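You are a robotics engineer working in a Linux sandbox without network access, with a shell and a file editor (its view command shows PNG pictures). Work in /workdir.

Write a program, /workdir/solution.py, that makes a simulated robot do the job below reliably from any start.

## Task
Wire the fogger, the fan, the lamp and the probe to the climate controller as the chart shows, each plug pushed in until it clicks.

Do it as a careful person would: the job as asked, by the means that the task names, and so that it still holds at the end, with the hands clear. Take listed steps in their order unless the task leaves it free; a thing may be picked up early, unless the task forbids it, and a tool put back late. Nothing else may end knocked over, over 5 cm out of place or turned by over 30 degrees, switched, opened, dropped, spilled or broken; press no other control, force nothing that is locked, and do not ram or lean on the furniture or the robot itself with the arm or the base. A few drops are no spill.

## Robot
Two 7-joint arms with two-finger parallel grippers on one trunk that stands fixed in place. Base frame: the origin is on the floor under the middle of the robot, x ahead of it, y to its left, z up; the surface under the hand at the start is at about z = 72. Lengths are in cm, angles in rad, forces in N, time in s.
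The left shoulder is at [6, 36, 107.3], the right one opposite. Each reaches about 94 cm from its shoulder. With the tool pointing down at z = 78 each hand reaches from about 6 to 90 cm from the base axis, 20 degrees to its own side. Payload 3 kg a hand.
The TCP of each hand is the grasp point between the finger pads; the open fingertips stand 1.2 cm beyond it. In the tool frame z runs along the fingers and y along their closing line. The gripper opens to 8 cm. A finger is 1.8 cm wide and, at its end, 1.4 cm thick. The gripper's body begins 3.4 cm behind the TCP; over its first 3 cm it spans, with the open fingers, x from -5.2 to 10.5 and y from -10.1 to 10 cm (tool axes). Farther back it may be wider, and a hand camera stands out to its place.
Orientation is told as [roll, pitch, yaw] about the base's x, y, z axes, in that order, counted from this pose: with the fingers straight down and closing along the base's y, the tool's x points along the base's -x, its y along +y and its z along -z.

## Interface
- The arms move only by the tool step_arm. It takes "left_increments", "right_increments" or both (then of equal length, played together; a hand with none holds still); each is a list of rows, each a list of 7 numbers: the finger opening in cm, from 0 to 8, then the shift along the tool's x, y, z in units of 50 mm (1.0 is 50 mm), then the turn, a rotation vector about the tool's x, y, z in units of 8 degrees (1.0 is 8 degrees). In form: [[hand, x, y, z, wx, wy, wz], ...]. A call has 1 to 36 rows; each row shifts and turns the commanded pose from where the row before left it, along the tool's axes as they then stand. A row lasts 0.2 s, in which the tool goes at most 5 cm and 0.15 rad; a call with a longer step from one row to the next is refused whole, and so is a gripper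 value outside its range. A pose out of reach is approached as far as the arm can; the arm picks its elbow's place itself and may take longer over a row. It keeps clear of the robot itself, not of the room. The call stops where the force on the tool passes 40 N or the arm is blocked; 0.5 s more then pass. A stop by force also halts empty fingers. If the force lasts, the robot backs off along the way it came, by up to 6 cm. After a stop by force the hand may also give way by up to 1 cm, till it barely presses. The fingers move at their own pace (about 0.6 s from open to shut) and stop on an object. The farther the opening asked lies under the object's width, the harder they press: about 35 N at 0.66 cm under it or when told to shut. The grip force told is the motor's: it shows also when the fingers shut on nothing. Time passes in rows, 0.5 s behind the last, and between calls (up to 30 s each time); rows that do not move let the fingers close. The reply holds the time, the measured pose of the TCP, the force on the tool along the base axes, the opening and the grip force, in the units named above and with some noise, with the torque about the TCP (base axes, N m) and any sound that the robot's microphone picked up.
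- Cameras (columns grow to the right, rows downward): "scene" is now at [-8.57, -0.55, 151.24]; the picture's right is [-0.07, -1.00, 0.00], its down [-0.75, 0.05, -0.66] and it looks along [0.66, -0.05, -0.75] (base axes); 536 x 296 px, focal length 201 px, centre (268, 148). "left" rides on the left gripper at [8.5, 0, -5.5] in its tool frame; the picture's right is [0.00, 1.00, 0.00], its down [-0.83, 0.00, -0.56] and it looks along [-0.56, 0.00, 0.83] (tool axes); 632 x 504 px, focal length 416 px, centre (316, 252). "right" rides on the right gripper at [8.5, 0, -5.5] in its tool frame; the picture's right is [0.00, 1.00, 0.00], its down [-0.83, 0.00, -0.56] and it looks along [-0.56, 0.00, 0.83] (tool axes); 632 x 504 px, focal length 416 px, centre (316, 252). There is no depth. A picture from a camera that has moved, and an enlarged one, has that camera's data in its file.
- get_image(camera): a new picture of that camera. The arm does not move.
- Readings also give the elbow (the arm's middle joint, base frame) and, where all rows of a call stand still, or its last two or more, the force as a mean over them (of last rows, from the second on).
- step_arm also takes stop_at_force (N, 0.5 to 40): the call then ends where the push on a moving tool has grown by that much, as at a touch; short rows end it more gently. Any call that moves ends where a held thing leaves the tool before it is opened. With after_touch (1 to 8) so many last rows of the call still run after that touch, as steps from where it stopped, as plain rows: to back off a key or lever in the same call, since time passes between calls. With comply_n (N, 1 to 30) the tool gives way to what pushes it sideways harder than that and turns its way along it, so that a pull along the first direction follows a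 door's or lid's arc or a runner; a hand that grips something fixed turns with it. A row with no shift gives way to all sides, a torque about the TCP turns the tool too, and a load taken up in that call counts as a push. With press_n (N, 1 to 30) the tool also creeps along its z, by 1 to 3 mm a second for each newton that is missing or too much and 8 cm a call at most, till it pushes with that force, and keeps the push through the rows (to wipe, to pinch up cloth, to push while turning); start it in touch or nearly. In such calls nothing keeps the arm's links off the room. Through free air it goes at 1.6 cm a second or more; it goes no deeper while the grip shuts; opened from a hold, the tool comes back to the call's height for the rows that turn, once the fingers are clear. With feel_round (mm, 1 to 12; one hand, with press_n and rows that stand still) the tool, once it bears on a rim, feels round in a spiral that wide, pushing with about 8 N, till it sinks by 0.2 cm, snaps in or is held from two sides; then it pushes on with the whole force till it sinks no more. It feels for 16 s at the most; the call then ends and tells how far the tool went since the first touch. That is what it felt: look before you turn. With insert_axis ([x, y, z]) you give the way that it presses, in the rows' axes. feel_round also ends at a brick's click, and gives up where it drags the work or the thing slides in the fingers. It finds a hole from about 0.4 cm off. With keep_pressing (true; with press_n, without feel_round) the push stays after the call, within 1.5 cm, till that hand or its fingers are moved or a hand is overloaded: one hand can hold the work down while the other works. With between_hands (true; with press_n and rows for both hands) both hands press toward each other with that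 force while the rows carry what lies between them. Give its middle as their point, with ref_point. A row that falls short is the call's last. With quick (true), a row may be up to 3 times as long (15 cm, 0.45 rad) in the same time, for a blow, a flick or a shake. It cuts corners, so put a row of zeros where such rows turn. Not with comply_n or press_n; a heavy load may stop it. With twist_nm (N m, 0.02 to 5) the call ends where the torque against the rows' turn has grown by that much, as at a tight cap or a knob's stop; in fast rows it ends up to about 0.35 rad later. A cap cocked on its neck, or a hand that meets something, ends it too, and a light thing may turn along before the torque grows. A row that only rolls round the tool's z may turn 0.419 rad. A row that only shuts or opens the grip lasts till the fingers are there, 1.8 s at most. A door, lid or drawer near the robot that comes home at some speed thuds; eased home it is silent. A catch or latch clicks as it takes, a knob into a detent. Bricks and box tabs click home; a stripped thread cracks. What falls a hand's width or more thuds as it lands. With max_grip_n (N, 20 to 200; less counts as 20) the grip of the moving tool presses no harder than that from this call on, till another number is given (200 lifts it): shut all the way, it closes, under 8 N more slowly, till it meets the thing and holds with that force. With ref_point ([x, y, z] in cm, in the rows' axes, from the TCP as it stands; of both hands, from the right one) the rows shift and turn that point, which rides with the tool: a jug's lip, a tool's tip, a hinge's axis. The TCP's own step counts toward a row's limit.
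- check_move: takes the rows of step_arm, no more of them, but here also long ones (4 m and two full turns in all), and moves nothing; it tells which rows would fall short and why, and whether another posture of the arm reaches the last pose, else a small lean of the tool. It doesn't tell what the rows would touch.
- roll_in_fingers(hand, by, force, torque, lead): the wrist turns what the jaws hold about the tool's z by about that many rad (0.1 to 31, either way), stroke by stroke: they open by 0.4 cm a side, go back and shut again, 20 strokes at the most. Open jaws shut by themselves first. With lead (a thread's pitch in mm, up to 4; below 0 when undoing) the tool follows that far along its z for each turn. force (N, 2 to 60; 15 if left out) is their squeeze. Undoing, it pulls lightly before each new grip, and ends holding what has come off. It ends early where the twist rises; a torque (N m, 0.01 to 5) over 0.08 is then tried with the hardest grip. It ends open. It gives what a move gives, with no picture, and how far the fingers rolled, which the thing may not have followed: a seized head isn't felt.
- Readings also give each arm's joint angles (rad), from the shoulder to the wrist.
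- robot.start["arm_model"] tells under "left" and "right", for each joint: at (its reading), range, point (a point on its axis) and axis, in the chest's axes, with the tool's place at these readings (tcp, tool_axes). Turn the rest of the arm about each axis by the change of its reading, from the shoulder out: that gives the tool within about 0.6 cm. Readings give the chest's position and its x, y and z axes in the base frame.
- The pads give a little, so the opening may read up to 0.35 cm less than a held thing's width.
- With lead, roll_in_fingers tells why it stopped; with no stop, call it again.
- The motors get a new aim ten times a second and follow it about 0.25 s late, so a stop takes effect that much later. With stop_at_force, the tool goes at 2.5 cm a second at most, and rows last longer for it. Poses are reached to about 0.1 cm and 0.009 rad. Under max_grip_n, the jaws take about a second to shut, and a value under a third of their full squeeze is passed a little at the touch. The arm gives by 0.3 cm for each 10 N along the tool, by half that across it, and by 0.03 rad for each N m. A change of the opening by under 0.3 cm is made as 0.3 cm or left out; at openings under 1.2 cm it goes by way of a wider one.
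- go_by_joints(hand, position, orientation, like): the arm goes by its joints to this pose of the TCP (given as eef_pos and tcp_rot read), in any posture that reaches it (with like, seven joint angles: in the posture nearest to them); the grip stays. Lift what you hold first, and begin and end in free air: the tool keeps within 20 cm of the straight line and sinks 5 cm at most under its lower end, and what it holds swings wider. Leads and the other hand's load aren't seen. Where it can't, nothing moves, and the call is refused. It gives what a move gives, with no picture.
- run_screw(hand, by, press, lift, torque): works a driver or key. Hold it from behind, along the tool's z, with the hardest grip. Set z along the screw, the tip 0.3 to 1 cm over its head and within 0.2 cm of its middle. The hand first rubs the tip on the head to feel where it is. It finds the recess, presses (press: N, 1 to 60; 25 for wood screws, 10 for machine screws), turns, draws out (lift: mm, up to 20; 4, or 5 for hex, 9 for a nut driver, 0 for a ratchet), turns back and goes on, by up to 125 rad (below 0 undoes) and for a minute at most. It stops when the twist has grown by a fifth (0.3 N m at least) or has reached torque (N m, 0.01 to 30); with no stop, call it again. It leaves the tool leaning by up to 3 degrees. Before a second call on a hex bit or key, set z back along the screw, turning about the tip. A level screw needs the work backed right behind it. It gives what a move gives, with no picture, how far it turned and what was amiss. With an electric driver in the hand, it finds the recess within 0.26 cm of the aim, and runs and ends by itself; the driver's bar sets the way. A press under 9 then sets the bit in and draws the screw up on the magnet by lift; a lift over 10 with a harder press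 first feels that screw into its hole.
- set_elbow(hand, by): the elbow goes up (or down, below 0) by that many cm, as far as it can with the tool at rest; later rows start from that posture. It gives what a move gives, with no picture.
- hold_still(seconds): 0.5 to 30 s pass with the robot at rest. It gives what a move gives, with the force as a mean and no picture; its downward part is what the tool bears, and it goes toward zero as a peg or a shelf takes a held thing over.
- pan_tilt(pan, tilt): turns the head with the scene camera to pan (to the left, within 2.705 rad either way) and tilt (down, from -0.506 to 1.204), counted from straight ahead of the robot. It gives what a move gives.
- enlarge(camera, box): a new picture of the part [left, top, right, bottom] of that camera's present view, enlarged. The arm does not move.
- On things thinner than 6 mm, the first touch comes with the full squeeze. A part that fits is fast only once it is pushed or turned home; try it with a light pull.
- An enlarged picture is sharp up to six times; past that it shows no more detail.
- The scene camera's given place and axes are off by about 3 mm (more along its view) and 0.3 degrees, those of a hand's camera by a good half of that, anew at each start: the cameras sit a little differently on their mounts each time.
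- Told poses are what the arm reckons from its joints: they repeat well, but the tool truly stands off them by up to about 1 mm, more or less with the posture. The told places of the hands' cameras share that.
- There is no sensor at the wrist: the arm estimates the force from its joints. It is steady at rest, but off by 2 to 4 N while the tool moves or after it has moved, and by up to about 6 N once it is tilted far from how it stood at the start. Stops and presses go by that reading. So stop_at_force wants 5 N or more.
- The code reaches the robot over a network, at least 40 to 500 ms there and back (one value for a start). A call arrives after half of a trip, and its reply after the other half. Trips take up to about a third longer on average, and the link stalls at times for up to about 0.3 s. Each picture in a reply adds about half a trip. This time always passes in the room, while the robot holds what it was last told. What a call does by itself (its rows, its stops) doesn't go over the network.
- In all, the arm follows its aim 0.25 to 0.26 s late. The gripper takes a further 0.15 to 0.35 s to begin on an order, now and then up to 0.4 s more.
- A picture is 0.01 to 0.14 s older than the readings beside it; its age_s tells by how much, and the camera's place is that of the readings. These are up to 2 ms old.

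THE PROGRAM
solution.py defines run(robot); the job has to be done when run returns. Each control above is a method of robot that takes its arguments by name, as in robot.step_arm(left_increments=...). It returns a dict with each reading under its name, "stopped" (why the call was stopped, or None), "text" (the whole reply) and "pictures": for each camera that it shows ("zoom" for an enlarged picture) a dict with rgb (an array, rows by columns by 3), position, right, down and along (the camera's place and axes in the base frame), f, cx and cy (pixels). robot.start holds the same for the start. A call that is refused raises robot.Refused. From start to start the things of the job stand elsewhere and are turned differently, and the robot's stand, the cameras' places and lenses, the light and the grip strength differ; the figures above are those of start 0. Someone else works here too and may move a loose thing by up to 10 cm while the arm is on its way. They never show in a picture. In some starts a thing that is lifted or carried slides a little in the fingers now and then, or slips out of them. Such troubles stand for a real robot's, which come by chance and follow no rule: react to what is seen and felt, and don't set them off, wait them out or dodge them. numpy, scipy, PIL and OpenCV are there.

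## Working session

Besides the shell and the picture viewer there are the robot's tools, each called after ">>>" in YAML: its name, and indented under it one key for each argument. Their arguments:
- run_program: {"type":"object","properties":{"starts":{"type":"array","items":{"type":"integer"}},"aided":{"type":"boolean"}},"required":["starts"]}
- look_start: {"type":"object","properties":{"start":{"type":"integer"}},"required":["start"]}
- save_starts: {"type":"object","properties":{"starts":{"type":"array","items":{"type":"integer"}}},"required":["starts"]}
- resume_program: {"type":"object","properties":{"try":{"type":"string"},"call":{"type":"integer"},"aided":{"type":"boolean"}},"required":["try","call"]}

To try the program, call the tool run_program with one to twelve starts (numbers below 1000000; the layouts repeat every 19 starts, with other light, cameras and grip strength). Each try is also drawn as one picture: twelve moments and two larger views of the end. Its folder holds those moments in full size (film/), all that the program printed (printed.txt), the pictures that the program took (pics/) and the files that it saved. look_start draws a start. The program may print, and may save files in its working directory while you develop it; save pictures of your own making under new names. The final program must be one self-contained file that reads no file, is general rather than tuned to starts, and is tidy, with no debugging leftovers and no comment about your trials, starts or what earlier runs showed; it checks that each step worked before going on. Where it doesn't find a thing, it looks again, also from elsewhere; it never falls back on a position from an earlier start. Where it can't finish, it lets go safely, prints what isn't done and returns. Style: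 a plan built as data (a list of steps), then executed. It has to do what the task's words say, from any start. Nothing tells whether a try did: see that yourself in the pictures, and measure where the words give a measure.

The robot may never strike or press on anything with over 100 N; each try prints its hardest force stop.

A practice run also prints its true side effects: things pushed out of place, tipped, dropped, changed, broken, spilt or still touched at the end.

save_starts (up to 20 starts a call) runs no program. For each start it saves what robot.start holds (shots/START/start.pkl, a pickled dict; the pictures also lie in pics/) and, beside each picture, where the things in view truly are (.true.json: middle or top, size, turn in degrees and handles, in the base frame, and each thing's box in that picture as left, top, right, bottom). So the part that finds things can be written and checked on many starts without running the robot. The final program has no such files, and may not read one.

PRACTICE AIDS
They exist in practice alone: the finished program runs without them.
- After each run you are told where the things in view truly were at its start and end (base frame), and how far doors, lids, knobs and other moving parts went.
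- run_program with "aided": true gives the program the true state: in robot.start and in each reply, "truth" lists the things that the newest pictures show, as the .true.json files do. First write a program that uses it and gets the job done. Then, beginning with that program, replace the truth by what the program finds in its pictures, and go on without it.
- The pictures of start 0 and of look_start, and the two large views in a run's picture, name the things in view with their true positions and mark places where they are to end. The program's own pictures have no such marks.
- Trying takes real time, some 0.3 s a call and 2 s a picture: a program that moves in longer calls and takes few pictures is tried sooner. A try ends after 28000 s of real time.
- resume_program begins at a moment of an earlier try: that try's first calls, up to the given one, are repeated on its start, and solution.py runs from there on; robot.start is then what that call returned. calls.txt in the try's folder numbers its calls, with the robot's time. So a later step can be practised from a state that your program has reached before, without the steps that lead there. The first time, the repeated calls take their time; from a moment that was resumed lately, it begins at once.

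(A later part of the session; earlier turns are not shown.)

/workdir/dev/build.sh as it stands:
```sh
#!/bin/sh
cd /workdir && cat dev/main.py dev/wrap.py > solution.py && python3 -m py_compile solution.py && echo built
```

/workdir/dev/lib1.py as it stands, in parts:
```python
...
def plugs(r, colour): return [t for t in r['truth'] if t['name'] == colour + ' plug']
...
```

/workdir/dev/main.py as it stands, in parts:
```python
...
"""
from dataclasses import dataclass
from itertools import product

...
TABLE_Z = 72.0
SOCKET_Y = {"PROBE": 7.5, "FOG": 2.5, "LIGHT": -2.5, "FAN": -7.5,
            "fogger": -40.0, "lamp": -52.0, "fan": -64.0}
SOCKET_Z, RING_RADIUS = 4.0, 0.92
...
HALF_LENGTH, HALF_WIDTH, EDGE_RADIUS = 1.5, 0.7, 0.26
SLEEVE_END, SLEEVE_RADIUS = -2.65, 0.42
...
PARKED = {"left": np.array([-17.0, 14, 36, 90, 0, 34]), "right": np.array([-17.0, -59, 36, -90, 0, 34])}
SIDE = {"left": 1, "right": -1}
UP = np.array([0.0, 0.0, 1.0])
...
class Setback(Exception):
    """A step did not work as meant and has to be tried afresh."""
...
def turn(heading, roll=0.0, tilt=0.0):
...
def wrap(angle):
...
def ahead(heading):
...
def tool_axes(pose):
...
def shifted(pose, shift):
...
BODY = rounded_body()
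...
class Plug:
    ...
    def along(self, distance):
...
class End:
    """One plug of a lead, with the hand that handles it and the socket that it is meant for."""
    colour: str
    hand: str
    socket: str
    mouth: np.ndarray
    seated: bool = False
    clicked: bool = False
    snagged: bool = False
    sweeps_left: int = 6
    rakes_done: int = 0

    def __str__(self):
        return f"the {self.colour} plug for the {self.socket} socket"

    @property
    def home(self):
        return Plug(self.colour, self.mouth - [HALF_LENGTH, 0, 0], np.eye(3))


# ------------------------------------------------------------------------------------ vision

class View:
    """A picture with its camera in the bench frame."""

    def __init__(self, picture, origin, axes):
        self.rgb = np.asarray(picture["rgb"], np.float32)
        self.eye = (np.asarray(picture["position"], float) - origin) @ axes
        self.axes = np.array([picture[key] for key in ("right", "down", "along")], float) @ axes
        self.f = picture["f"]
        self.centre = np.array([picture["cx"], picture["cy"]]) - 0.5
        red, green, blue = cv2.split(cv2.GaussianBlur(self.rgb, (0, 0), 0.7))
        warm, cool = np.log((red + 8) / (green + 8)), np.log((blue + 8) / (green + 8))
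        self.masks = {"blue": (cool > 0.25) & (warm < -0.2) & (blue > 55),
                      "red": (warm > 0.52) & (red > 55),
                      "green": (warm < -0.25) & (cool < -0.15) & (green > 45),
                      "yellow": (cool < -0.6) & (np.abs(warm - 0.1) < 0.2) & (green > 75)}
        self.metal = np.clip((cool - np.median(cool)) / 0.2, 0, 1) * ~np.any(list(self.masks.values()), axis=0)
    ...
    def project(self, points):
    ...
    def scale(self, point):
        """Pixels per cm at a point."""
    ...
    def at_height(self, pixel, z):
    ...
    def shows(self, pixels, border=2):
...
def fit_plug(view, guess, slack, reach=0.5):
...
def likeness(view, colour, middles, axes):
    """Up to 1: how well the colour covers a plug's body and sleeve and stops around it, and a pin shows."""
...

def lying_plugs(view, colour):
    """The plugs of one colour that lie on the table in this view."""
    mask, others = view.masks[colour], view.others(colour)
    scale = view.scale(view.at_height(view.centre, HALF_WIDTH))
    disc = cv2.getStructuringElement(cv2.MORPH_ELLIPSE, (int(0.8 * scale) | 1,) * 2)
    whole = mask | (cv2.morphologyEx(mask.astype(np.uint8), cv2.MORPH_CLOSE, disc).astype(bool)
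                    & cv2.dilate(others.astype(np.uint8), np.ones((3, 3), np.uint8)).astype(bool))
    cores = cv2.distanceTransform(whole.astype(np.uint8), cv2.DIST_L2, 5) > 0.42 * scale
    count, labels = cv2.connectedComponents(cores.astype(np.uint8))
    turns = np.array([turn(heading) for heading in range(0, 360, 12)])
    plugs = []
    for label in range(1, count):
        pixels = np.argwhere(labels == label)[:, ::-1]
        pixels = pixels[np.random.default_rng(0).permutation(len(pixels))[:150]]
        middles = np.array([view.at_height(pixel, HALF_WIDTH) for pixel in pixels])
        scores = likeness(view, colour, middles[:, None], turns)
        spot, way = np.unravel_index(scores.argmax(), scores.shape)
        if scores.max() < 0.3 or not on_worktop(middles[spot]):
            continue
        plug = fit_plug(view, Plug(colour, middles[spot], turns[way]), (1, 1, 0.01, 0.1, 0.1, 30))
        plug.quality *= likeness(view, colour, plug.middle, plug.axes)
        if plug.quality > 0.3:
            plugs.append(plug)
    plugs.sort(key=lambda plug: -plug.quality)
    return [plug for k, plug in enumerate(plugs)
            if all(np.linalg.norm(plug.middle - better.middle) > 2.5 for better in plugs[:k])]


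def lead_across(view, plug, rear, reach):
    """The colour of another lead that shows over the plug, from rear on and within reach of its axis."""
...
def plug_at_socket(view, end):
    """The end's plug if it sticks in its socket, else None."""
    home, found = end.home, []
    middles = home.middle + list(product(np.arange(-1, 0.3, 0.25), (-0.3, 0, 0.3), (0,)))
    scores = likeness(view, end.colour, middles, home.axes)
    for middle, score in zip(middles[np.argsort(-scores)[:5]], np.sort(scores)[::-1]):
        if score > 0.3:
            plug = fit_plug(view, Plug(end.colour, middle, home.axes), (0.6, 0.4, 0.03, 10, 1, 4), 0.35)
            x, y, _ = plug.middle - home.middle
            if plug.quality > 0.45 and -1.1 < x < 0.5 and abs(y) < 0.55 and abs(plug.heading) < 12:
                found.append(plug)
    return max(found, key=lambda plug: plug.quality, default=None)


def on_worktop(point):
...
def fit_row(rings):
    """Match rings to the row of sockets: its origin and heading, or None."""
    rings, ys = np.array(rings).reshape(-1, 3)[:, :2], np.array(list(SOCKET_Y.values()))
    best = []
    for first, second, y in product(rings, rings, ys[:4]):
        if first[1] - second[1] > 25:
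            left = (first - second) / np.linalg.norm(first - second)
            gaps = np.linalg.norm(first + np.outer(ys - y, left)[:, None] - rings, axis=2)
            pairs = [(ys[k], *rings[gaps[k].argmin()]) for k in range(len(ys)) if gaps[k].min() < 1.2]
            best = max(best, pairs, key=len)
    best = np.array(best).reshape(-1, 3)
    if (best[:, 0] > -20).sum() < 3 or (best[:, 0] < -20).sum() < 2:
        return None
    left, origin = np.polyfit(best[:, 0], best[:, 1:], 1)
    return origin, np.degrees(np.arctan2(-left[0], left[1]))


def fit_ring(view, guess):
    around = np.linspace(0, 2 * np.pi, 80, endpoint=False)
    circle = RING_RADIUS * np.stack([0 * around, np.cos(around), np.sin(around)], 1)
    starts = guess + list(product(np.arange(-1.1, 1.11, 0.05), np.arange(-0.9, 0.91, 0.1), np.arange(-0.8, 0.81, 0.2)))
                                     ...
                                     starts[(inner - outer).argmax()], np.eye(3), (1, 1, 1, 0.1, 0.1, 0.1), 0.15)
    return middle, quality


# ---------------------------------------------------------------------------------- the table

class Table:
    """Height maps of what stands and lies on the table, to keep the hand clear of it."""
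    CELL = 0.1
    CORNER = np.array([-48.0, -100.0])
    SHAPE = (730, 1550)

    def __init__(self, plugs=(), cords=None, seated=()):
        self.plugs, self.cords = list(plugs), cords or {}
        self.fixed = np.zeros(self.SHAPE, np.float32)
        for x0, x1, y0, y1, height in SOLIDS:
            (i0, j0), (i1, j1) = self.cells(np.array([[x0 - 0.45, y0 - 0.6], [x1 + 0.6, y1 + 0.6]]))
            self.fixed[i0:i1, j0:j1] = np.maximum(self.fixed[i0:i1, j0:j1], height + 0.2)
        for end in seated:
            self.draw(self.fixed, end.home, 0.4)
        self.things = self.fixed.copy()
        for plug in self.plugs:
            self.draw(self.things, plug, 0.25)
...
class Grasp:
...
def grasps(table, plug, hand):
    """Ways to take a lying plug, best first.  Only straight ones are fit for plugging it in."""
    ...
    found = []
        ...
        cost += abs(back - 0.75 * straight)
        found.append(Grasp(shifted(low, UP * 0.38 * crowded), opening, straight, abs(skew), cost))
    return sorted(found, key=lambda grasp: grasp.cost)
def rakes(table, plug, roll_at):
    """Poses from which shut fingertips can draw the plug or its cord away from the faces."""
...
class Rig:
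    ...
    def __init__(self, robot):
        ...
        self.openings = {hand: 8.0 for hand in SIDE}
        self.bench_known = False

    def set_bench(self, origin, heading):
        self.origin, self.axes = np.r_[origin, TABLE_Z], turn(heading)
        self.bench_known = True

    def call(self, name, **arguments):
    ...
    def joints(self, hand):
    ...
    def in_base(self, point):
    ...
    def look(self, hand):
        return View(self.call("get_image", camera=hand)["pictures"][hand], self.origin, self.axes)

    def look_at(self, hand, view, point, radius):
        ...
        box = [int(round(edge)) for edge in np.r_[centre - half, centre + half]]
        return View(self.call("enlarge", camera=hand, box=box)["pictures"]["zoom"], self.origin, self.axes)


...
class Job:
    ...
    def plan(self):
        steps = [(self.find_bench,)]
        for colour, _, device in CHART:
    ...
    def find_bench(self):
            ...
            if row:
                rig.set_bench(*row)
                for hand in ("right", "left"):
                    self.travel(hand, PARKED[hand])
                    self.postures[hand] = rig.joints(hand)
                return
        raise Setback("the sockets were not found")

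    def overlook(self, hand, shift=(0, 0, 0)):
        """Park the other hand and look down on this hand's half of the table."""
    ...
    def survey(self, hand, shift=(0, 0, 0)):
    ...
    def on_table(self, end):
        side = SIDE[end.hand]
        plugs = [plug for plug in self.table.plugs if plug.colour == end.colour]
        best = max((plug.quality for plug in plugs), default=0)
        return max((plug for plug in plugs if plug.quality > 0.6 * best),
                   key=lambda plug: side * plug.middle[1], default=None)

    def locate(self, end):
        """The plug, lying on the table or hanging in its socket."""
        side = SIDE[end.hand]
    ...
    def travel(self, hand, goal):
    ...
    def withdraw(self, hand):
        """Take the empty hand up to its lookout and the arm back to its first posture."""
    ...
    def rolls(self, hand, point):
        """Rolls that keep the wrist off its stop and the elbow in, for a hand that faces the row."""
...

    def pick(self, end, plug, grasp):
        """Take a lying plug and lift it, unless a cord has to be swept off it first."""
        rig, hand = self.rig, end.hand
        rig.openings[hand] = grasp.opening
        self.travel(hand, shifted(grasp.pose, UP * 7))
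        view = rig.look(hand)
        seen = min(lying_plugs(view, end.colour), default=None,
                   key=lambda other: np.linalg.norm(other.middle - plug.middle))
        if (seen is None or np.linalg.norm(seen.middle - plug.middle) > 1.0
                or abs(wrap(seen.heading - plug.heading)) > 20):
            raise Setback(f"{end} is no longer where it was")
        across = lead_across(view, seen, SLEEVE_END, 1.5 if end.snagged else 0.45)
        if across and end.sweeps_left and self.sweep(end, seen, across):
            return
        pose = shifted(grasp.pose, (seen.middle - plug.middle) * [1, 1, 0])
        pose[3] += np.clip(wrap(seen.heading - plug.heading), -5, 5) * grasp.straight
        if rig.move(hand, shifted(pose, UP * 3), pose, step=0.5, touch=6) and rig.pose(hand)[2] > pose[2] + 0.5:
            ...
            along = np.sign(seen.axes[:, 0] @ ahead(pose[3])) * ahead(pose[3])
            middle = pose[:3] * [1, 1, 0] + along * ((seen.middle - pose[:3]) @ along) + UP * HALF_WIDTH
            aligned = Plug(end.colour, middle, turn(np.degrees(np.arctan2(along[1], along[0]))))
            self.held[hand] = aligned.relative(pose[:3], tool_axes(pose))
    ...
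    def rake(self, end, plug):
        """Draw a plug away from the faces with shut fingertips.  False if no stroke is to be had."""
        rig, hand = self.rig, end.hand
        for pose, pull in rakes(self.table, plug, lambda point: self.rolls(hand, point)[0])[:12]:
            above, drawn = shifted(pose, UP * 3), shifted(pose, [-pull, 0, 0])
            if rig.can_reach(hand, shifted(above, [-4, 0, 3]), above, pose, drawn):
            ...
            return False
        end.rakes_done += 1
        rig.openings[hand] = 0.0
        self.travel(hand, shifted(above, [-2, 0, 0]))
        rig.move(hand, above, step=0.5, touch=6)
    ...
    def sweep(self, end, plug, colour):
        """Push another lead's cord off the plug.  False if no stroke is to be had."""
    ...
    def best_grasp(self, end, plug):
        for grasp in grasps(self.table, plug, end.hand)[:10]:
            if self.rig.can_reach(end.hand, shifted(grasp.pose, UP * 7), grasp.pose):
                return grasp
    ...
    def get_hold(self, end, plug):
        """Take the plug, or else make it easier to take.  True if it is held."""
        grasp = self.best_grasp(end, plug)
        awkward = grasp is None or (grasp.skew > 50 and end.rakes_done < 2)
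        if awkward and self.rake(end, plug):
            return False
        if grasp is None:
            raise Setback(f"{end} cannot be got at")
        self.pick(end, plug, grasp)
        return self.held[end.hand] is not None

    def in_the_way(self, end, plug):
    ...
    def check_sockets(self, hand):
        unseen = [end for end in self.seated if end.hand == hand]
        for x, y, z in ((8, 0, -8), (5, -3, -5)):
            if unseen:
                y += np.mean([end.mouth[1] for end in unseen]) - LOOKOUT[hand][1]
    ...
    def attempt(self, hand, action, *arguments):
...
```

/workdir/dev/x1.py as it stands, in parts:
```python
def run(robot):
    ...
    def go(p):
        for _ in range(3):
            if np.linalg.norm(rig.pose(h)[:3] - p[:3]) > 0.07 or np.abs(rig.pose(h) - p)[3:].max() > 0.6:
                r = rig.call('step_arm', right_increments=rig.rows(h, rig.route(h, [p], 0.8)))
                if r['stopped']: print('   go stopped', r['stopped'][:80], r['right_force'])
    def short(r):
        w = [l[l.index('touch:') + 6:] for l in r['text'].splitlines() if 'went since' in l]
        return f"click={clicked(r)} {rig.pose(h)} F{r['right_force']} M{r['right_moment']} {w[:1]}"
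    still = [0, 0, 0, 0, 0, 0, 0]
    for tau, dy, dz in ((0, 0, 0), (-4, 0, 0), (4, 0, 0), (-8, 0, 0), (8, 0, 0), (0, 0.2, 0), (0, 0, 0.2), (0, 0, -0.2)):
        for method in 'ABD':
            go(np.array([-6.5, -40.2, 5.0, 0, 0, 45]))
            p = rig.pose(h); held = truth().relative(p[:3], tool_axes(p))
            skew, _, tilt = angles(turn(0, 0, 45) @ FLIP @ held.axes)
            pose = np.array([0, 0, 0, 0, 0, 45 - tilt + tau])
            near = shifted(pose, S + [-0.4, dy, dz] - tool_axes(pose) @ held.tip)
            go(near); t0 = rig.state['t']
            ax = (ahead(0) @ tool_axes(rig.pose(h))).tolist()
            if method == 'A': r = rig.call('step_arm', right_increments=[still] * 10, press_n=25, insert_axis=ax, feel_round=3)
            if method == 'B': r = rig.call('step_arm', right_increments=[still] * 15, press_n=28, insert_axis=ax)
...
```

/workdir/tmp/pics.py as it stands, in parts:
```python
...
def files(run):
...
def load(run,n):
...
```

```bash
cd /workdir && cat > tmp/ba1.py <<'E'
import pickle,numpy as np
from scipy.optimize import least_squares
from scipy.spatial.transform import Rotation as Rot
R=pickle.load(open('/workdir/tmp/ba.pkl','rb'))
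def proj(o,P,m):
    loc=(P-o['eye'])@o['axes'].T-m[:3]
    loc=Rot.from_rotvec(np.radians(m[3:6])).apply(loc)
    u=loc[:2]/loc[2]
    return o['c']+o['f']*(1+m[6]/100)*u*(1+m[7]/100*(u@u)), loc[2]
for mode,pr in (('rigid',[.3,.3,.4,.4,.4,.4,1e-4,1e-4]),('f',[.3,.3,.4,.4,.4,.4,2,1e-4]),('f+k',[.3,.3,.4,.4,.4,.4,2,5])):
  print(mode); S=[];Ms=[]
  for run,(b,origin,obs) in R.items():
    for hand in('left','right'):
        O=[o for o in obs if o['hand']==hand]
        # thin out repeated views
        seen=set();O=[o for o in O if (k:=(o['y'],*np.round(o['eye']/2),*np.round(o['axes'][0]*3))) not in seen and not seen.add(k)]
        def res(m):
            r=[]
            for o in O:
                px,z=proj(o,np.array([0,o['y'],4.]),m); r+=list((px-o['px'])*z/o['f']/0.05)
            return np.r_[r,m/pr]
        s=least_squares(res,np.zeros(8),loss='soft_l1'); r=s.fun[:-8]*0.05
        S.append(np.sqrt(np.mean(r**2)));Ms.append(s.x)
        if mode=='rigid' and 'start30' in run: print(run,hand,len(O),np.round(s.x,2),'rms %.3f max %.2f'%(S[-1],abs(r).max()))
  print('median rms',np.median(S),'max',max(S),'mean',np.round(np.mean(Ms,0),2),'sd',np.round(np.std(Ms,0),2))
E
time python3 tmp/ba1.py
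```

```text
rigid
018_start3002 left 26 [ 0.13 -0.18  0.38  0.37  0.05 -0.45  0.   -0.  ] rms 0.041 max 0.12
018_start3002 right 12 [-0.06  0.11 -0.15 -0.6   0.   -0.18  0.    0.  ] rms 0.082 max 0.22
018_start3003 left 22 [-0.12 -0.19 -0.08  0.25 -0.18  0.02 -0.   -0.  ] rms 0.040 max 0.12
018_start3003 right 16 [ 0.09  0.    0.06 -0.12  0.41 -0.43  0.   -0.  ] rms 0.076 max 0.19
018_start3004 left 27 [ 0.08  0.16  0.19 -0.23  0.02 -0.26  0.   -0.  ] rms 0.040 max 0.11
018_start3004 right 14 [-0.26  0.01  0.19 -0.13 -0.41  0.4  -0.   -0.  ] rms 0.081 max 0.20
018_start3005 left 16 [ 0.15 -0.12  0.21 -0.06  0.29 -0.15 -0.   -0.  ] rms 0.026 max 0.07
018_start3005 right 11 [-0.18  0.28  0.29 -0.03 -0.06 -0.12 -0.    0.  ] rms 0.034 max 0.08
018_start3006 left 21 [-0.31 -0.07  0.71 -0.06 -0.4  -0.03  0.    0.  ] rms 0.022 max 0.06
018_start3006 right 10 [ 0.01 -0.1  -0.02 -0.12  0.45  0.21 -0.    0.  ] rms 0.076 max 0.15
018_start3007 left 21 [ 0.   -0.15  0.07  0.15  0.13 -0.5  -0.   -0.  ] rms 0.097 max 0.28
018_start3007 right 18 [-0.17  0.24 -0.06 -0.27  0.05 -0.02 -0.   -0.  ] rms 0.042 max 0.12
018_start3008 left 25 [-0.05 -0.18  0.02  0.21  0.08 -0.03  0.   -0.  ] rms 0.031 max 0.07
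018_start3008 right 12 [ 0.09 -0.09  0.19 -0.44 -0.09 -0.28  0.    0.  ] rms 0.103 max 0.28
018_start3009 left 18 [-0.02 -0.09  0.18  0.28 -0.15 -0.09 -0.   -0.  ] rms 0.019 max 0.05
018_start3009 right 15 [ 0.35  0.09 -0.17 -0.22  0.17 -0.67  0.   -0.  ] rms 0.102 max 0.25
018_start3010 left 21 [-0.03 -0.42 -0.25  0.57 -0.12  0.19 -0.   -0.  ] rms 0.043 max 0.11
018_start3010 right 13 [ 0.27 -0.11 -0.32 -0.3   0.23 -0.19  0.   -0.  ] rms 0.092 max 0.25
018_start3011 left 23 [ 0.16  0.    0.19 -0.12  0.2  -0.27 -0.   -0.  ] rms 0.062 max 0.19
018_start3011 right 12 [-0.33  0.11 -0.27 -0.18 -0.54  0.29 -0.   -0.  ] rms 0.096 max 0.22
median rms 0.055321179948207226 max 0.12396906942877364 mean [-0.01 -0.    0.05 -0.02 -0.    0.01 -0.   -0.  ] sd [0.18 0.18 0.22 0.28 0.27 0.26 0.   0.  ]
f
median rms 0.04914479795715392 max 0.11509652586289844 mean [-0.   -0.    0.07 -0.02  0.    0.01 -0.12 -0.  ] sd [0.2  0.18 0.25 0.29 0.33 0.25 0.8  0.  ]
f+k
median rms 0.04696509515659939 max 0.107491990605983 mean [-0.   -0.    0.08 -0.01  0.    0.01 -0.13 -0.16] sd [0.2  0.19 0.27 0.31 0.34 0.27 0.91 2.16]
real	0m4.815s
user	0m4.859s
sys	0m0.062s
```

```bash
cd /workdir && cat > tmp/ba2.py <<'E'
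import pickle,numpy as np
from scipy.optimize import least_squares
from scipy.spatial.transform import Rotation as Rot
R=pickle.load(open('/workdir/tmp/ba.pkl','rb'))
def res1(o,b,m):
    h=np.radians(b[2]); P=np.array([b[0]-o['y']*np.sin(h),b[1]+o['y']*np.cos(h),4.])
    loc=(P-o['eye'])@o['axes'].T-m[:3]
    loc=Rot.from_rotvec(np.radians(m[3:6])).apply(loc)
    return loc[:2]-(o['px']-o['c'])/o['f']*loc[2]
for mode in ('none','find+look','find+look+close','find+look+close2'):
  E=[];B=[]
  for run,(b0,origin,obs) in R.items():
    use=[]
    for hand in('left','right'):
        O=[o for o in obs if o['hand']==hand]
        n0=min(o['n'] for o in O); n1=min(o['n'] for o in O if o['eye'][2]>42)
        close=sorted({o['n'] for o in O if o['eye'][2]<24 and o['axes'][1][0]<-0.9},key=lambda n:-max(o['eye'][2] for o in O if o['n']==n))
        ns={'none':[n0],'find+look':[n0,n1],'find+look+close':[n0,n1]+close[:1],'find+look+close2':[n0,n1]+close[:1]+close[-1:]}[mode]
        use+=[o for o in O if o['n'] in ns]
    k={'left':slice(3,9),'right':slice(9,15)}
    pr=np.array([.2,.2,.25,.3,.3,.3]*2)*(1e-3 if mode=='none' else 1)
    s=least_squares(lambda x:np.r_[np.concatenate([res1(o,x,x[k[o['hand']]]) for o in use])/0.1,x[3:]/pr],np.zeros(15))
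    x=s.x; B.append([x[0],x[0]+64*np.radians(x[2]),x[1]])
    E+=[np.linalg.norm(res1(o,x,x[k[o['hand']]])) for o in obs if o not in []][::1]
  B=np.array(B);print(mode,'bench x@ctl, x@fan, y: sd',B.std(0).round(2),'max',abs(B).max(0).round(2),'resid 50/95/max',np.percentile(E,[50,95,100]).round(2))
E
time python3 tmp/ba2.py
```

```text
none bench x@ctl, x@fan, y: sd [0.16 0.37 0.13] max [0.41 0.76 0.31] resid 50/95/max [0.24 0.66 0.99]
find+look bench x@ctl, x@fan, y: sd [0.09 0.16 0.1 ] max [0.18 0.29 0.17] resid 50/95/max [0.05 0.27 0.51]
find+look+close bench x@ctl, x@fan, y: sd [0.09 0.17 0.08] max [0.17 0.31 0.14] resid 50/95/max [0.05 0.15 0.36]
find+look+close2 bench x@ctl, x@fan, y: sd [0.09 0.16 0.07] max [0.17 0.32 0.13] resid 50/95/max [0.04 0.11 0.26]
real	0m2.267s
user	0m2.389s
sys	0m0.044s
```

```bash
cd /workdir && cat > tmp/t10.py <<'E'
import sys,importlib
sys.path[:0]=['/workdir/dev','/workdir/tmp']
import numpy as np, cv2, pics
import main as M
run='018_start3002'; origin=np.array([73.59,22.95,72]); axes=M.turn(0.61)
tiles=[]
for n in (417,419,423,434,454,459,467,471):
    F=pics.files(run); n=min(F,key=lambda m:abs(m-n))
    v=M.View(pics.load(run,n),origin,axes)
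    ps=M.lying_plugs(v,'green'); print(n,[(p.middle.round(1),round(p.heading),round(p.quality,2)) for p in ps])
    c=v.project(np.array([-14,-13.4,0.7])); s=v.scale(np.array([-14,-13.4,0.7]))*6
    A=np.array([[200/s,0,200-c[0]*200/s],[0,200/s,200-c[1]*200/s]])
    im=cv2.warpAffine(v.rgb[...,::-1].astype(np.uint8),A,(400,400),flags=cv2.INTER_CUBIC)
    mk=cv2.warpAffine((v.masks['green']*255).astype(np.uint8),A,(400,400),flags=cv2.INTER_NEAREST)
    cs,_=cv2.findContours(mk,cv2.RETR_LIST,cv2.CHAIN_APPROX_NONE); cv2.drawContours(im,cs,-1,(255,255,255),1)
    for p in ps:
        a,b=[tuple((A@np.r_[v.project(q),1]).astype(int)) for q in (p.along(-1.5),p.tip)]
        cv2.arrowedLine(im,a,b,(255,0,255),1)
    cv2.putText(im,str(n),(5,20),0,0.6,(0,0,255),2); tiles.append(im)
cv2.imwrite('/workdir/tmp/a.png',np.vstack([np.hstack(tiles[:4]),np.hstack(tiles[4:])]))
E
python3 tmp/t10.py; awk '$1>=1100 && $1<=1172' runs/018_start3002/trace.txt | sed "s/ j \[[^]]*\]//; s/  */ /g" | grep "Plug(green\|!!\|sweep\|heard" | cut -c1-150 | uniq | tail -22
```

```text
417 []
419 [(array([-13.9, -13.4,   0.7]), 37, np.float64(0.42))]
423 []
434 []
454 [(array([-14.3, -13.9,   0.7]), -141, np.float64(0.5))]
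459 []
467 [(array([-13.9, -13.4,   0.7]), 38, np.float64(0.37)), (array([-9.2, -7.4,  0.7]), 19, np.float64(0.33))]
471 []
1126 1569.5 Plug(green [-14.73 -13.1 0.7] [-147.13 -0 -0] q0.94) 
1126 1569.5 best_grasp green/left Plug(green [-14.73 -13.1 0.7] [-147.13 -0 -0] q0.94)
1127 1569.5 pick green/left Plug(green [-14.73 -13.1 0.7] [-147.13 -0 -0] q0.94) Grasp([-15.07 -13.32 1.56 197.87 0 20] open 3.2 straight False cost 6
1131 1576.3 lead_across View Plug(green [-14.48 -13.01 0.7] [-144.34 -0 -0] q0.35) -2.65 0.45
1136 1584.2 held Plug(green [-14.82 -13.11 5.7] [-162.64 0 -0.1] q0.65) rel Plug(green [0.09 -0.08 -0.39] [-0.25 0.24 24.9] q0.65) 
1136 1584.2 lead_across View Plug(green [-14.82 -13.11 5.7] [-162.64 0 -0.1] q0.65) -1.10 0.45
1136 1584.2 lay_down green/left Plug(green [-14.73 -13.1 0.7] [-147.13 -0 -0] q0.94)
1147 1600.1 Plug(green [-18.31 -3.45 0.7] [150.05 -0 0] q1.00) 
1147 1600.1 best_grasp green/left Plug(green [-18.31 -3.45 0.7] [150.05 -0 0] q1.00)
1148 1600.1 pick green/left Plug(green [-18.31 -3.45 0.7] [150.05 -0 0] q1.00) Grasp([-17.48 -3.93 1.6 150.05 0 45] open 2.5 straight True cost 0.0)
1151 1603.9 lead_across View Plug(green [-18.27 -3.53 0.7] [152.47 0 -0] q0.40) -2.65 0.45
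1156 1611.9 held Plug(green [-18.07 -3.54 5.38] [154.22 0 -0.01] q0.64) rel Plug(green [0.81 -0.05 -0.74] [1.9 -0.2 0] q0.64) 
1156 1611.9 lead_across View Plug(green [-18.07 -3.54 5.38] [154.22 0 -0.01] q0.64) -1.10 0.45
1156 1611.9 plug_in green/left Plug(green [-18.31 -3.45 0.7] [150.05 -0 0] q1.00)
1163 1620.1 held Plug(green [-6.94 7.82 5.9] [-0.74 14.41 1.23] q0.93) rel Plug(green [0.69 0.26 -0.78] [1.24 -0.2 0.02] q0.93) 
1165 1626.8 . step l 10 {'press_n': 25, 'feel_round': 3} [-2.42 7.24 4.95 -1.19 15.54 43.68] F [-3.1, -0.5, -3.6] w 1.33 el 111 or is held from two si
1169 1630.6 -> Plug(green [-1.64 7.58 4.17] [-0.39 2.85 0.01] q0.86)
```

View /workdir/tmp/a.png

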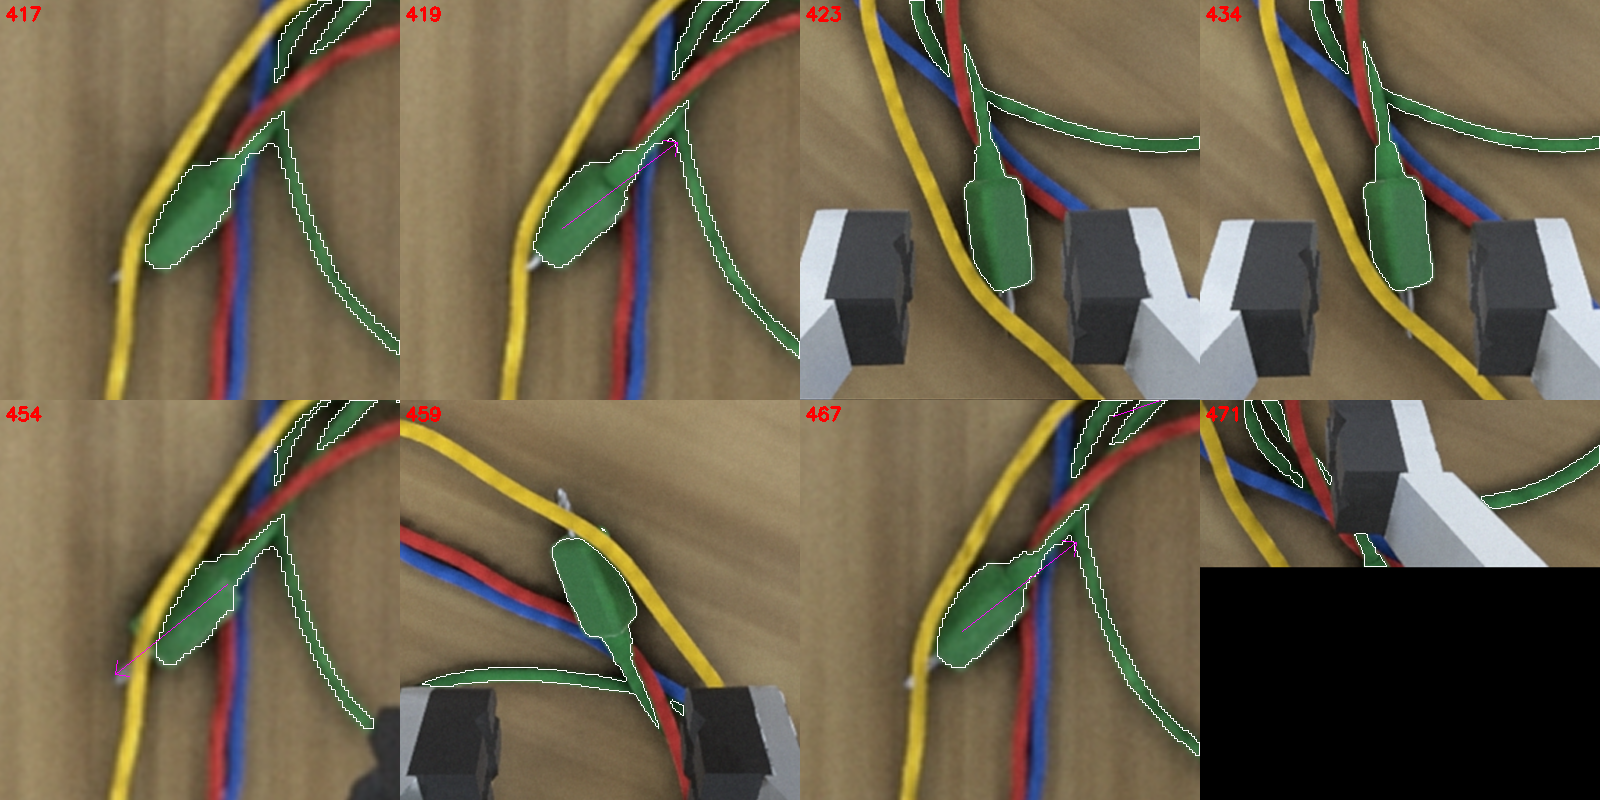

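```bash
cd /workdir && cat > tmp/ba3.py <<'E'
import sys; sys.path[:0]=['/workdir/dev']
import numpy as np, main_v4 as M
from scipy.spatial.transform import Rotation as Rot
from scipy.optimize import least_squares
CAM=np.array([[0,1,0],[-.829,0,-.559],[-.559,0,.829]])
def cam(pose):
    A=M.tool_axes(np.array(pose,float)); return np.array(pose[:3])+A@[8.5,0,-5.5], CAM@A.T
def loc(P,pose,m,d=0):
    e,A=cam(pose); return Rot.from_rotvec(np.radians(m[3:])).apply((P-e-d)@A.T-m[:3])
YS={'left':[7.5,2.5,-2.5,-7.5],'right':[-40,-52,-64]}
def ring(b,y): h=np.radians(b[2]); return np.array([b[0]-y*np.sin(h),b[1]+y*np.cos(h),4])
def views(extra):
    V=[]
    for hand,s,y0,yf,yl in(('left',1,0,1,-2),('right',-1,-52,-53,-43)):
        V+=[(hand,[-23,yf,26,180*s,0,-10]),(hand,[-17,yl,36,90*s,0,34])]
        V+=[(hand,[x,y0+s*dy,z,h*s,0,t]) for x,dy,z,h,t in extra]
    return V
rng=np.random.default_rng(0); pr=np.array([.19,.19,.25,.28,.28,.28]*2); K={'left':slice(0,6),'right':slice(6,12)}
for name,extra in (('none',[]),('90 close',[(-9,-6,14,90,34)]),('45 close',[(-10,0,13,45,45)]),('30',[(-10,0,13,30,45)]),('0 close',[(-10,0,13,0,45)]),('45+150',[(-10,0,13,45,45),(-6,-4,16,150,15)]),('45,hi45',[(-10,0,13,45,45),(-10,0,30,30,45)])):
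    out=[]
    for trial in range(60):
        m=rng.normal(size=12)*pr; O=[]
        for hand,pose in views(extra):
            d=rng.normal(size=3)*0.05
            for y in YS[hand]:
                l=loc(ring([0,0,0],y),pose,m[K[hand]],d); u=l[:2]/l[2]
                if abs(u[0])<.7 and abs(u[1])<.55: O.append((hand,pose,y,u+rng.normal(size=2)*0.0006))
        def res(x):
            r=[]
            for hand,pose,y,u in O:
                l=loc(ring(x,y),pose,x[3:][K[hand]]); r+=list((l[:2]-u*l[2])/0.08)
            return np.r_[r,x[3:]/pr]
        x=least_squares(res,np.zeros(15)).x
        e=[x[0],x[0]+64*np.radians(x[2])]
        for P,pose in (([0,0,0.7],[-.7,0,8.6,0,0,45]),([0,0,.7],[0,0,36,0,0,34]),([0,0,4],[-7.5,0,7,0,0,45])):
            a=loc(np.array(P),pose,m[6:]);b=loc(np.array(P),pose,x[9:]); e.append(np.linalg.norm(a[:2]/a[2]-b[:2]/b[2])*a[2])
        e.append(a[2]-b[2]); out.append(e)
    print(name,len(O),'rms xctl xfan pick look ring depth',np.sqrt(np.mean(np.square(out),0)).round(2))
E
time python3 tmp/ba3.py
```

```text
none 14 rms xctl xfan pick look ring depth [0.06 0.06 0.12 0.07 0.13 0.07]
90 close 20 rms xctl xfan pick look ring depth [0.06 0.06 0.09 0.07 0.09 0.05]
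45 close 20 rms xctl xfan pick look ring depth [0.05 0.05 0.08 0.06 0.09 0.05]
30 20 rms xctl xfan pick look ring depth [0.04 0.05 0.08 0.06 0.09 0.05]
0 close 21 rms xctl xfan pick look ring depth [0.03 0.05 0.07 0.06 0.08 0.04]
45+150 26 rms xctl xfan pick look ring depth [0.04 0.05 0.07 0.06 0.08 0.04]
45,hi45 27 rms xctl xfan pick look ring depth [0.04 0.04 0.08 0.06 0.08 0.06]
real	0m20.307s
user	0m20.327s
sys	0m0.044s
```

```bash
cd /workdir && python3 - <<'E'
p='dev/main.py'; s=open(p).read()
def rep(a,b):
    global s
    assert s.count(a)==1,(s.count(a),a)
    s=s.replace(a,b)
rep('from dataclasses import dataclass\n','from dataclasses import dataclass, field\n')
rep('from scipy.spatial','from scipy.optimize import least_squares\nfrom scipy.spatial')
rep('''SIDE = {"left": 1''','''CLOSE_UP = {"left": np.array([-11.0, 0, 14, 45, 0, 45]), "right": np.array([-11.0, -52, 14, -45, 0, 45])}
MOUNT_PLAY = np.array([0.2, 0.2, 0.25, 0.3, 0.3, 0.3])  # how far a camera may sit off, along and about its axes
SIDE = {"left": 1''')
rep('''    rakes_done: int = 0

''','''    rakes_done: int = 0
    tried: list = field(default_factory=list)

''')
rep('''        return Plug(self.colour, self.mouth - [HALF_LENGTH, 0, 0], np.eye(3))
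''','''        return Plug(self.colour, self.mouth - [HALF_LENGTH, 0, 0], np.eye(3))

    def tries_at(self, pose):
        """How often the hand has gone for this plug at about that pose."""
        return sum(np.linalg.norm(pose[:3] - old[:3]) < 1 and abs(pose[3] - old[3]) < 6 for old in self.tried)
''')
rep('''class View:
    """A picture with its camera in the bench frame."""

    def __init__(self, picture, origin, axes):
        self.rgb = np.asarray(picture["rgb"], np.float32)
        self.eye = (np.asarray(picture["position"], float) - origin) @ axes
        self.axes = np.array([picture[key] for key in ("right", "down", "along")], float) @ axes
''','''def remounted(eye, axes, mount):
    """A camera's place and axes, corrected for the way that it sits on its mount."""
    return eye + mount[:3] @ axes, Rotation.from_rotvec(mount[3:], degrees=True).as_matrix() @ axes


class View:
    """A picture with its camera in the bench frame."""

    def __init__(self, picture, origin, axes, mount):
        self.rgb = np.asarray(picture["rgb"], np.float32)
        told = np.array([picture[key] for key in ("right", "down", "along")], float)
        self.eye, self.axes = remounted((picture["position"] - origin) @ axes, told @ axes, mount)
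''')
rep('''def lying_plugs(view, colour):''','''def resting_plug(view, guess):
    """The plug near a guess: flat on the table or, where that fits much better, propped up on cords."""
    def on_table(middle, axes):
        return view.at_height(view.project(middle), -(BODY @ axes[2]).min())

    best = fit_plug(view, guess, (1, 1, 0.01, 0.1, 0.1, 30))
    to_beat = best.quality + 0.2
    for roll, tilt in product((-25, 25), (-12, 12)):
        if to_beat < 1:
            axes = guess.axes @ turn(0, roll, tilt)
            plug = fit_plug(view, Plug(guess.colour, on_table(guess.middle, axes), axes), (1, 1, 0.3, 15, 8, 30))
            if plug.quality > to_beat:
                heading = np.degrees(np.arctan2(plug.axes[1, 0], plug.axes[0, 0]))
                to_beat = plug.quality
                best = Plug(guess.colour, on_table(plug.middle, plug.axes), turn(heading), plug.quality - 0.2)
    best.quality *= likeness(view, best.colour, best.middle, best.axes)
    return best


def lying_plugs(view, colour):''')
rep('''        plug = fit_plug(view, Plug(colour, middles[spot], turns[way]), (1, 1, 0.01, 0.1, 0.1, 30))
        plug.quality *= likeness(view, colour, plug.middle, plug.axes)
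        if plug.quality > 0.3:
            plugs.append(plug)
''','''        plug = resting_plug(view, Plug(colour, middles[spot], turns[way]))
        if plug.quality < 0.6:
            plug = max(plug, resting_plug(view, Plug(colour, plug.middle, plug.axes @ turn(180))),
                       key=lambda other: other.quality)
        if plug.quality > 0.3 and on_worktop(plug.tip - [0.7, 0, 0]):
            plugs.append(plug)
''')
rep('''product(np.arange(-1, 0.3, 0.25), (-0.3, 0, 0.3), (0,))''','''product(np.arange(-1, 0.3, 0.25), (-0.6, -0.3, 0, 0.3, 0.6), (0,))''')
rep('''abs(y) < 0.55 and''','''abs(y) < 0.9 and''')
rep('''    return middle, quality


# ------''','''    return middle, quality


def fit_mounts(sightings):
    """The row's (x, y, heading) and each camera's mount, from rings given as (hand, view, y, middle)."""
    def parts(values):
        return values[:3], dict(zip(SIDE, values[3:].reshape(2, 6)))

    def misses(values):
        (x, y, heading), mounts = parts(values)
        found = [(mount / MOUNT_PLAY) for mount in mounts.values()] + [values[:3] / 2]
        for hand, view, socket_y, middle in sightings:
            eye, axes = remounted(view.eye, view.axes, mounts[hand])
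            ring, seen = axes @ ([x, y, SOCKET_Z] + socket_y * ahead(heading + 90) - eye), view.axes @ (middle - view.eye)
            found.append((ring[:2] - seen[:2] * ring[2] / seen[2]) / 0.08)
        return np.concatenate(found)

    return parts(least_squares(misses, np.zeros(15), loss="soft_l1", f_scale=2).x)


# ------''')
rep('''        found.append(Grasp(shifted(low, UP * 0.38 * crowded), opening''','''        lift = max(0.38 * crowded, 0.8 * (plug.middle[2] - HALF_WIDTH))
        found.append(Grasp(shifted(low, UP * lift), opening''')
rep('''        self.bench_known = False
''','''        self.mounts = {hand: np.zeros(6) for hand in SIDE}
        self.bench_known = False
''')
rep('''    def set_bench(self, origin, heading):
        self.origin, self.axes = np.r_[origin, TABLE_Z], turn(heading)
''','''    def shift_bench(self, x, y, heading):
        self.origin, self.axes = self.in_base([x, y, 0]), self.axes @ turn(heading)
''')
rep('''    return origin, np.degrees(np.arctan2(-left[0], left[1]))''','''    return *origin, np.degrees(np.arctan2(-left[0], left[1]))''')
rep('''"""Match rings to the row of sockets: its origin and heading, or None."""''','''"""Match rings to the row of sockets: its (x, y, heading), or None."""''')
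rep('''        return View(self.call("get_image", camera=hand)["pictures"][hand], self.origin, self.axes)
''','''        picture = self.call("get_image", camera=hand)["pictures"][hand]
        return View(picture, self.origin, self.axes, self.mounts[hand])
''')
rep('''        return View(self.call("enlarge", camera=hand, box=box)["pictures"]["zoom"], self.origin, self.axes)
''','''        picture = self.call("enlarge", camera=hand, box=box)["pictures"]["zoom"]
        return View(picture, self.origin, self.axes, self.mounts[hand])
''')
rep('''[(self.find_bench,)]''','''[(self.find_bench,), (self.calibrate,)]''')
rep('''                rig.set_bench(*row)
                for hand in ("right", "left"):
                    self.travel(hand, PARKED[hand])
                    self.postures[hand] = rig.joints(hand)
                return
        raise Setback("the sockets were not found")
''','''                return rig.shift_bench(*row)
        raise Setback("the sockets were not found")

    def calibrate(self):
        """Look at the sockets from three sides, to learn how the cameras sit and just where the row is."""
        rig, sightings = self.rig, []

        def note(hand, view):
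            for y in SOCKET_Y.values():
                mouth = np.array([0.0, y, SOCKET_Z])
                if view.shows(view.project(mouth), 25):
                    middle, quality = fit_ring(view, mouth)
                    if quality > 0.8:
                        sightings.append((hand, view, y, middle))

        def look_closely(hand):
            note(hand, self.overlook(hand))
            self.travel(hand, CLOSE_UP[hand])
            note(hand, rig.look(hand))
            self.withdraw(hand)

        for hand in ("right", "left"):
            note(hand, rig.look(hand))
            self.travel(hand, PARKED[hand])
            self.postures[hand] = rig.joints(hand)
        for hand in ("right", "left"):
            self.attempt(hand, look_closely, hand)
        row, rig.mounts = fit_mounts(sightings)
        rig.shift_bench(*row)
''')
rep('''        side = SIDE[end.hand]
        for x, y, z in ((0, 0, 0), (6, -6, -8), (-5, 12, 0), (-10, -6, 0), (7, 6, -10), (0, -12, 4)):
            view = self.survey(end.hand, (x, side * y, z))
            plug = plug_at_socket(view, end) or self.on_table(end)
            if plug:
                return plug
        raise Setback(f"{end} is not to be seen")
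''','''        side, found = SIDE[end.hand], []
        for x, y, z in ((0, 0, 0), (6, -6, -8), (-5, 12, 0), (-10, -6, 0), (7, 6, -10), (0, -12, 4)):
            view = self.survey(end.hand, (x, side * y, z))
            plug = plug_at_socket(view, end) or self.on_table(end)
            if plug:
                found.append((plug, self.table))
                if plug.quality > 0.55:
                    break
        if not found:
            raise Setback(f"{end} is not to be seen")
        plug, self.table = max(found, key=lambda pair: pair[0].quality)
        return plug
''')
rep('''    def pick(self, end, plug, grasp):
        """Take a lying plug and lift it, unless a cord has to be swept off it first."""
        rig, hand = self.rig, end.hand
        rig.openings[hand] = grasp.opening
        self.travel(hand, shifted(grasp.pose, UP * 7))
        view = rig.look(hand)
        seen = min(lying_plugs(view, end.colour), default=None,
                   key=lambda other: np.linalg.norm(other.middle - plug.middle))
        if (seen is None or np.linalg.norm(seen.middle - plug.middle) > 1.0
                or abs(wrap(seen.heading - plug.heading)) > 20):
            raise Setback(f"{end} is no longer where it was")
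        across = lead_across(view, seen, SLEEVE_END, 1.5 if end.snagged else 0.45)
        if across and end.sweeps_left and self.sweep(end, seen, across):
            return
        pose = shifted(grasp.pose, (seen.middle - plug.middle) * [1, 1, 0])
''','''    def hover(self, end, plug, grasp):
        """Go over a lying plug; returns the view from there and the plug as it shows in it."""
        self.rig.openings[end.hand] = grasp.opening
        self.travel(end.hand, shifted(grasp.pose, UP * 7))
        view = self.rig.look(end.hand)
        for seen in lying_plugs(view, end.colour):
            if np.linalg.norm(seen.middle - plug.middle) < 2.5:
                return view, seen
        if likeness(view, end.colour, plug.middle, plug.axes) > 0.35:
            return view, plug
        raise Setback(f"{end} is no longer where it was")

    def pick(self, end, plug, seen, grasp):
        """Take a lying plug, with a grasp planned for it and fitted to how it is now seen, and lift it."""
        rig, hand = self.rig, end.hand
        end.tried.append(grasp.pose)
        pose = shifted(grasp.pose, (seen.middle - plug.middle) * [1, 1, 0])
''')
rep('''+ UP * HALF_WIDTH
            aligned''','''+ UP * seen.middle[2]
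            aligned''')
rep('''        for pose, pull in rakes(self.table, plug, lambda point: self.rolls(hand, point)[0])[:12]:
''','''        strokes = rakes(self.table, plug, lambda point: self.rolls(hand, point)[0])
        for pose, pull in sorted(strokes, key=lambda stroke: end.tries_at(stroke[0]))[:12]:
''')
rep('''        end.rakes_done += 1
''','''        end.rakes_done += 1
        end.tried.append(pose.copy())
''')
rep('''        for grasp in grasps(self.table, plug, end.hand)[:10]:
''','''        options = grasps(self.table, plug, end.hand)
        for grasp in sorted(options, key=lambda option: option.cost + 2.5 * end.tries_at(option.pose))[:10]:
''')
rep('''        grasp = self.best_grasp(end, plug)
        awkward = grasp is None or (grasp.skew > 50 and end.rakes_done < 2)
        if awkward and self.rake(end, plug):
            return False
        if grasp is None:
            raise Setback(f"{end} cannot be got at")
        self.pick(end, plug, grasp)
        return self.held[end.hand] is not None
''','''        for _ in range(3):
            grasp = self.best_grasp(end, plug)
            awkward = grasp is None or end.tries_at(grasp.pose) > 1 or (grasp.skew > 50 and end.rakes_done < 2)
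            if awkward and self.rake(end, plug):
                return False
            if grasp is None:
                raise Setback(f"{end} cannot be got at")
            view, seen = self.hover(end, plug, grasp)
            across = lead_across(view, seen, SLEEVE_END, 1.5 if end.snagged else 0.45)
            if across and end.sweeps_left and self.sweep(end, seen, across):
                return False
            if np.linalg.norm(seen.middle - plug.middle) < 0.8 and abs(wrap(seen.heading - plug.heading)) < 15:
                self.pick(end, plug, seen, grasp)
                return True
            plug.middle, plug.axes = seen.middle, seen.axes
            self.table = Table(self.table.plugs, self.table.cords, self.seated)
        raise Setback(f"it is not clear how {end} lies")
''')
rep('''        for x, y, z in ((8, 0, -8), (5, -3, -5)):
            if unseen:''','''        for x, y, z in ((8, 0, -8), (5, -3, -5), (4, 3, -14)):
            if unseen:''')
open(p,'w').write(s)
E
sed -i 's/axes=M.turn(0.61)/axes=M.turn(0); origin=np.array([73.5,23,72]); mount=np.array([0.13,-0.18,0.38,0.37,0.05,-0.45])/; s/origin,axes)/origin,axes,mount)/' tmp/t10.py; time python3 tmp/t10.py
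```

```text
417 [(array([-14.3, -14.2,   0.7]), -139, np.float64(0.41))]
419 [(array([-14.4, -13.9,   1.1]), -135, np.float64(0.5)), (array([-9.1, -7.7,  0.7]), 20, np.float64(0.32))]
423 [(array([-14.3, -14. ,   1. ]), -136, np.float64(0.55))]
434 [(array([-14.3, -14. ,   1. ]), -136, np.float64(0.58))]
454 [(array([-14.2, -14.2,   0.7]), -141, np.float64(0.54))]
459 [(array([-14.5, -14. ,   1. ]), -137, np.float64(0.49))]
467 [(array([-14.4, -13.9,   1.1]), -134, np.float64(0.5)), (array([-9.1, -7.7,  0.7]), 19, np.float64(0.31))]
471 []
real	0m2.293s
user	0m1.932s
sys	0m0.231s
```

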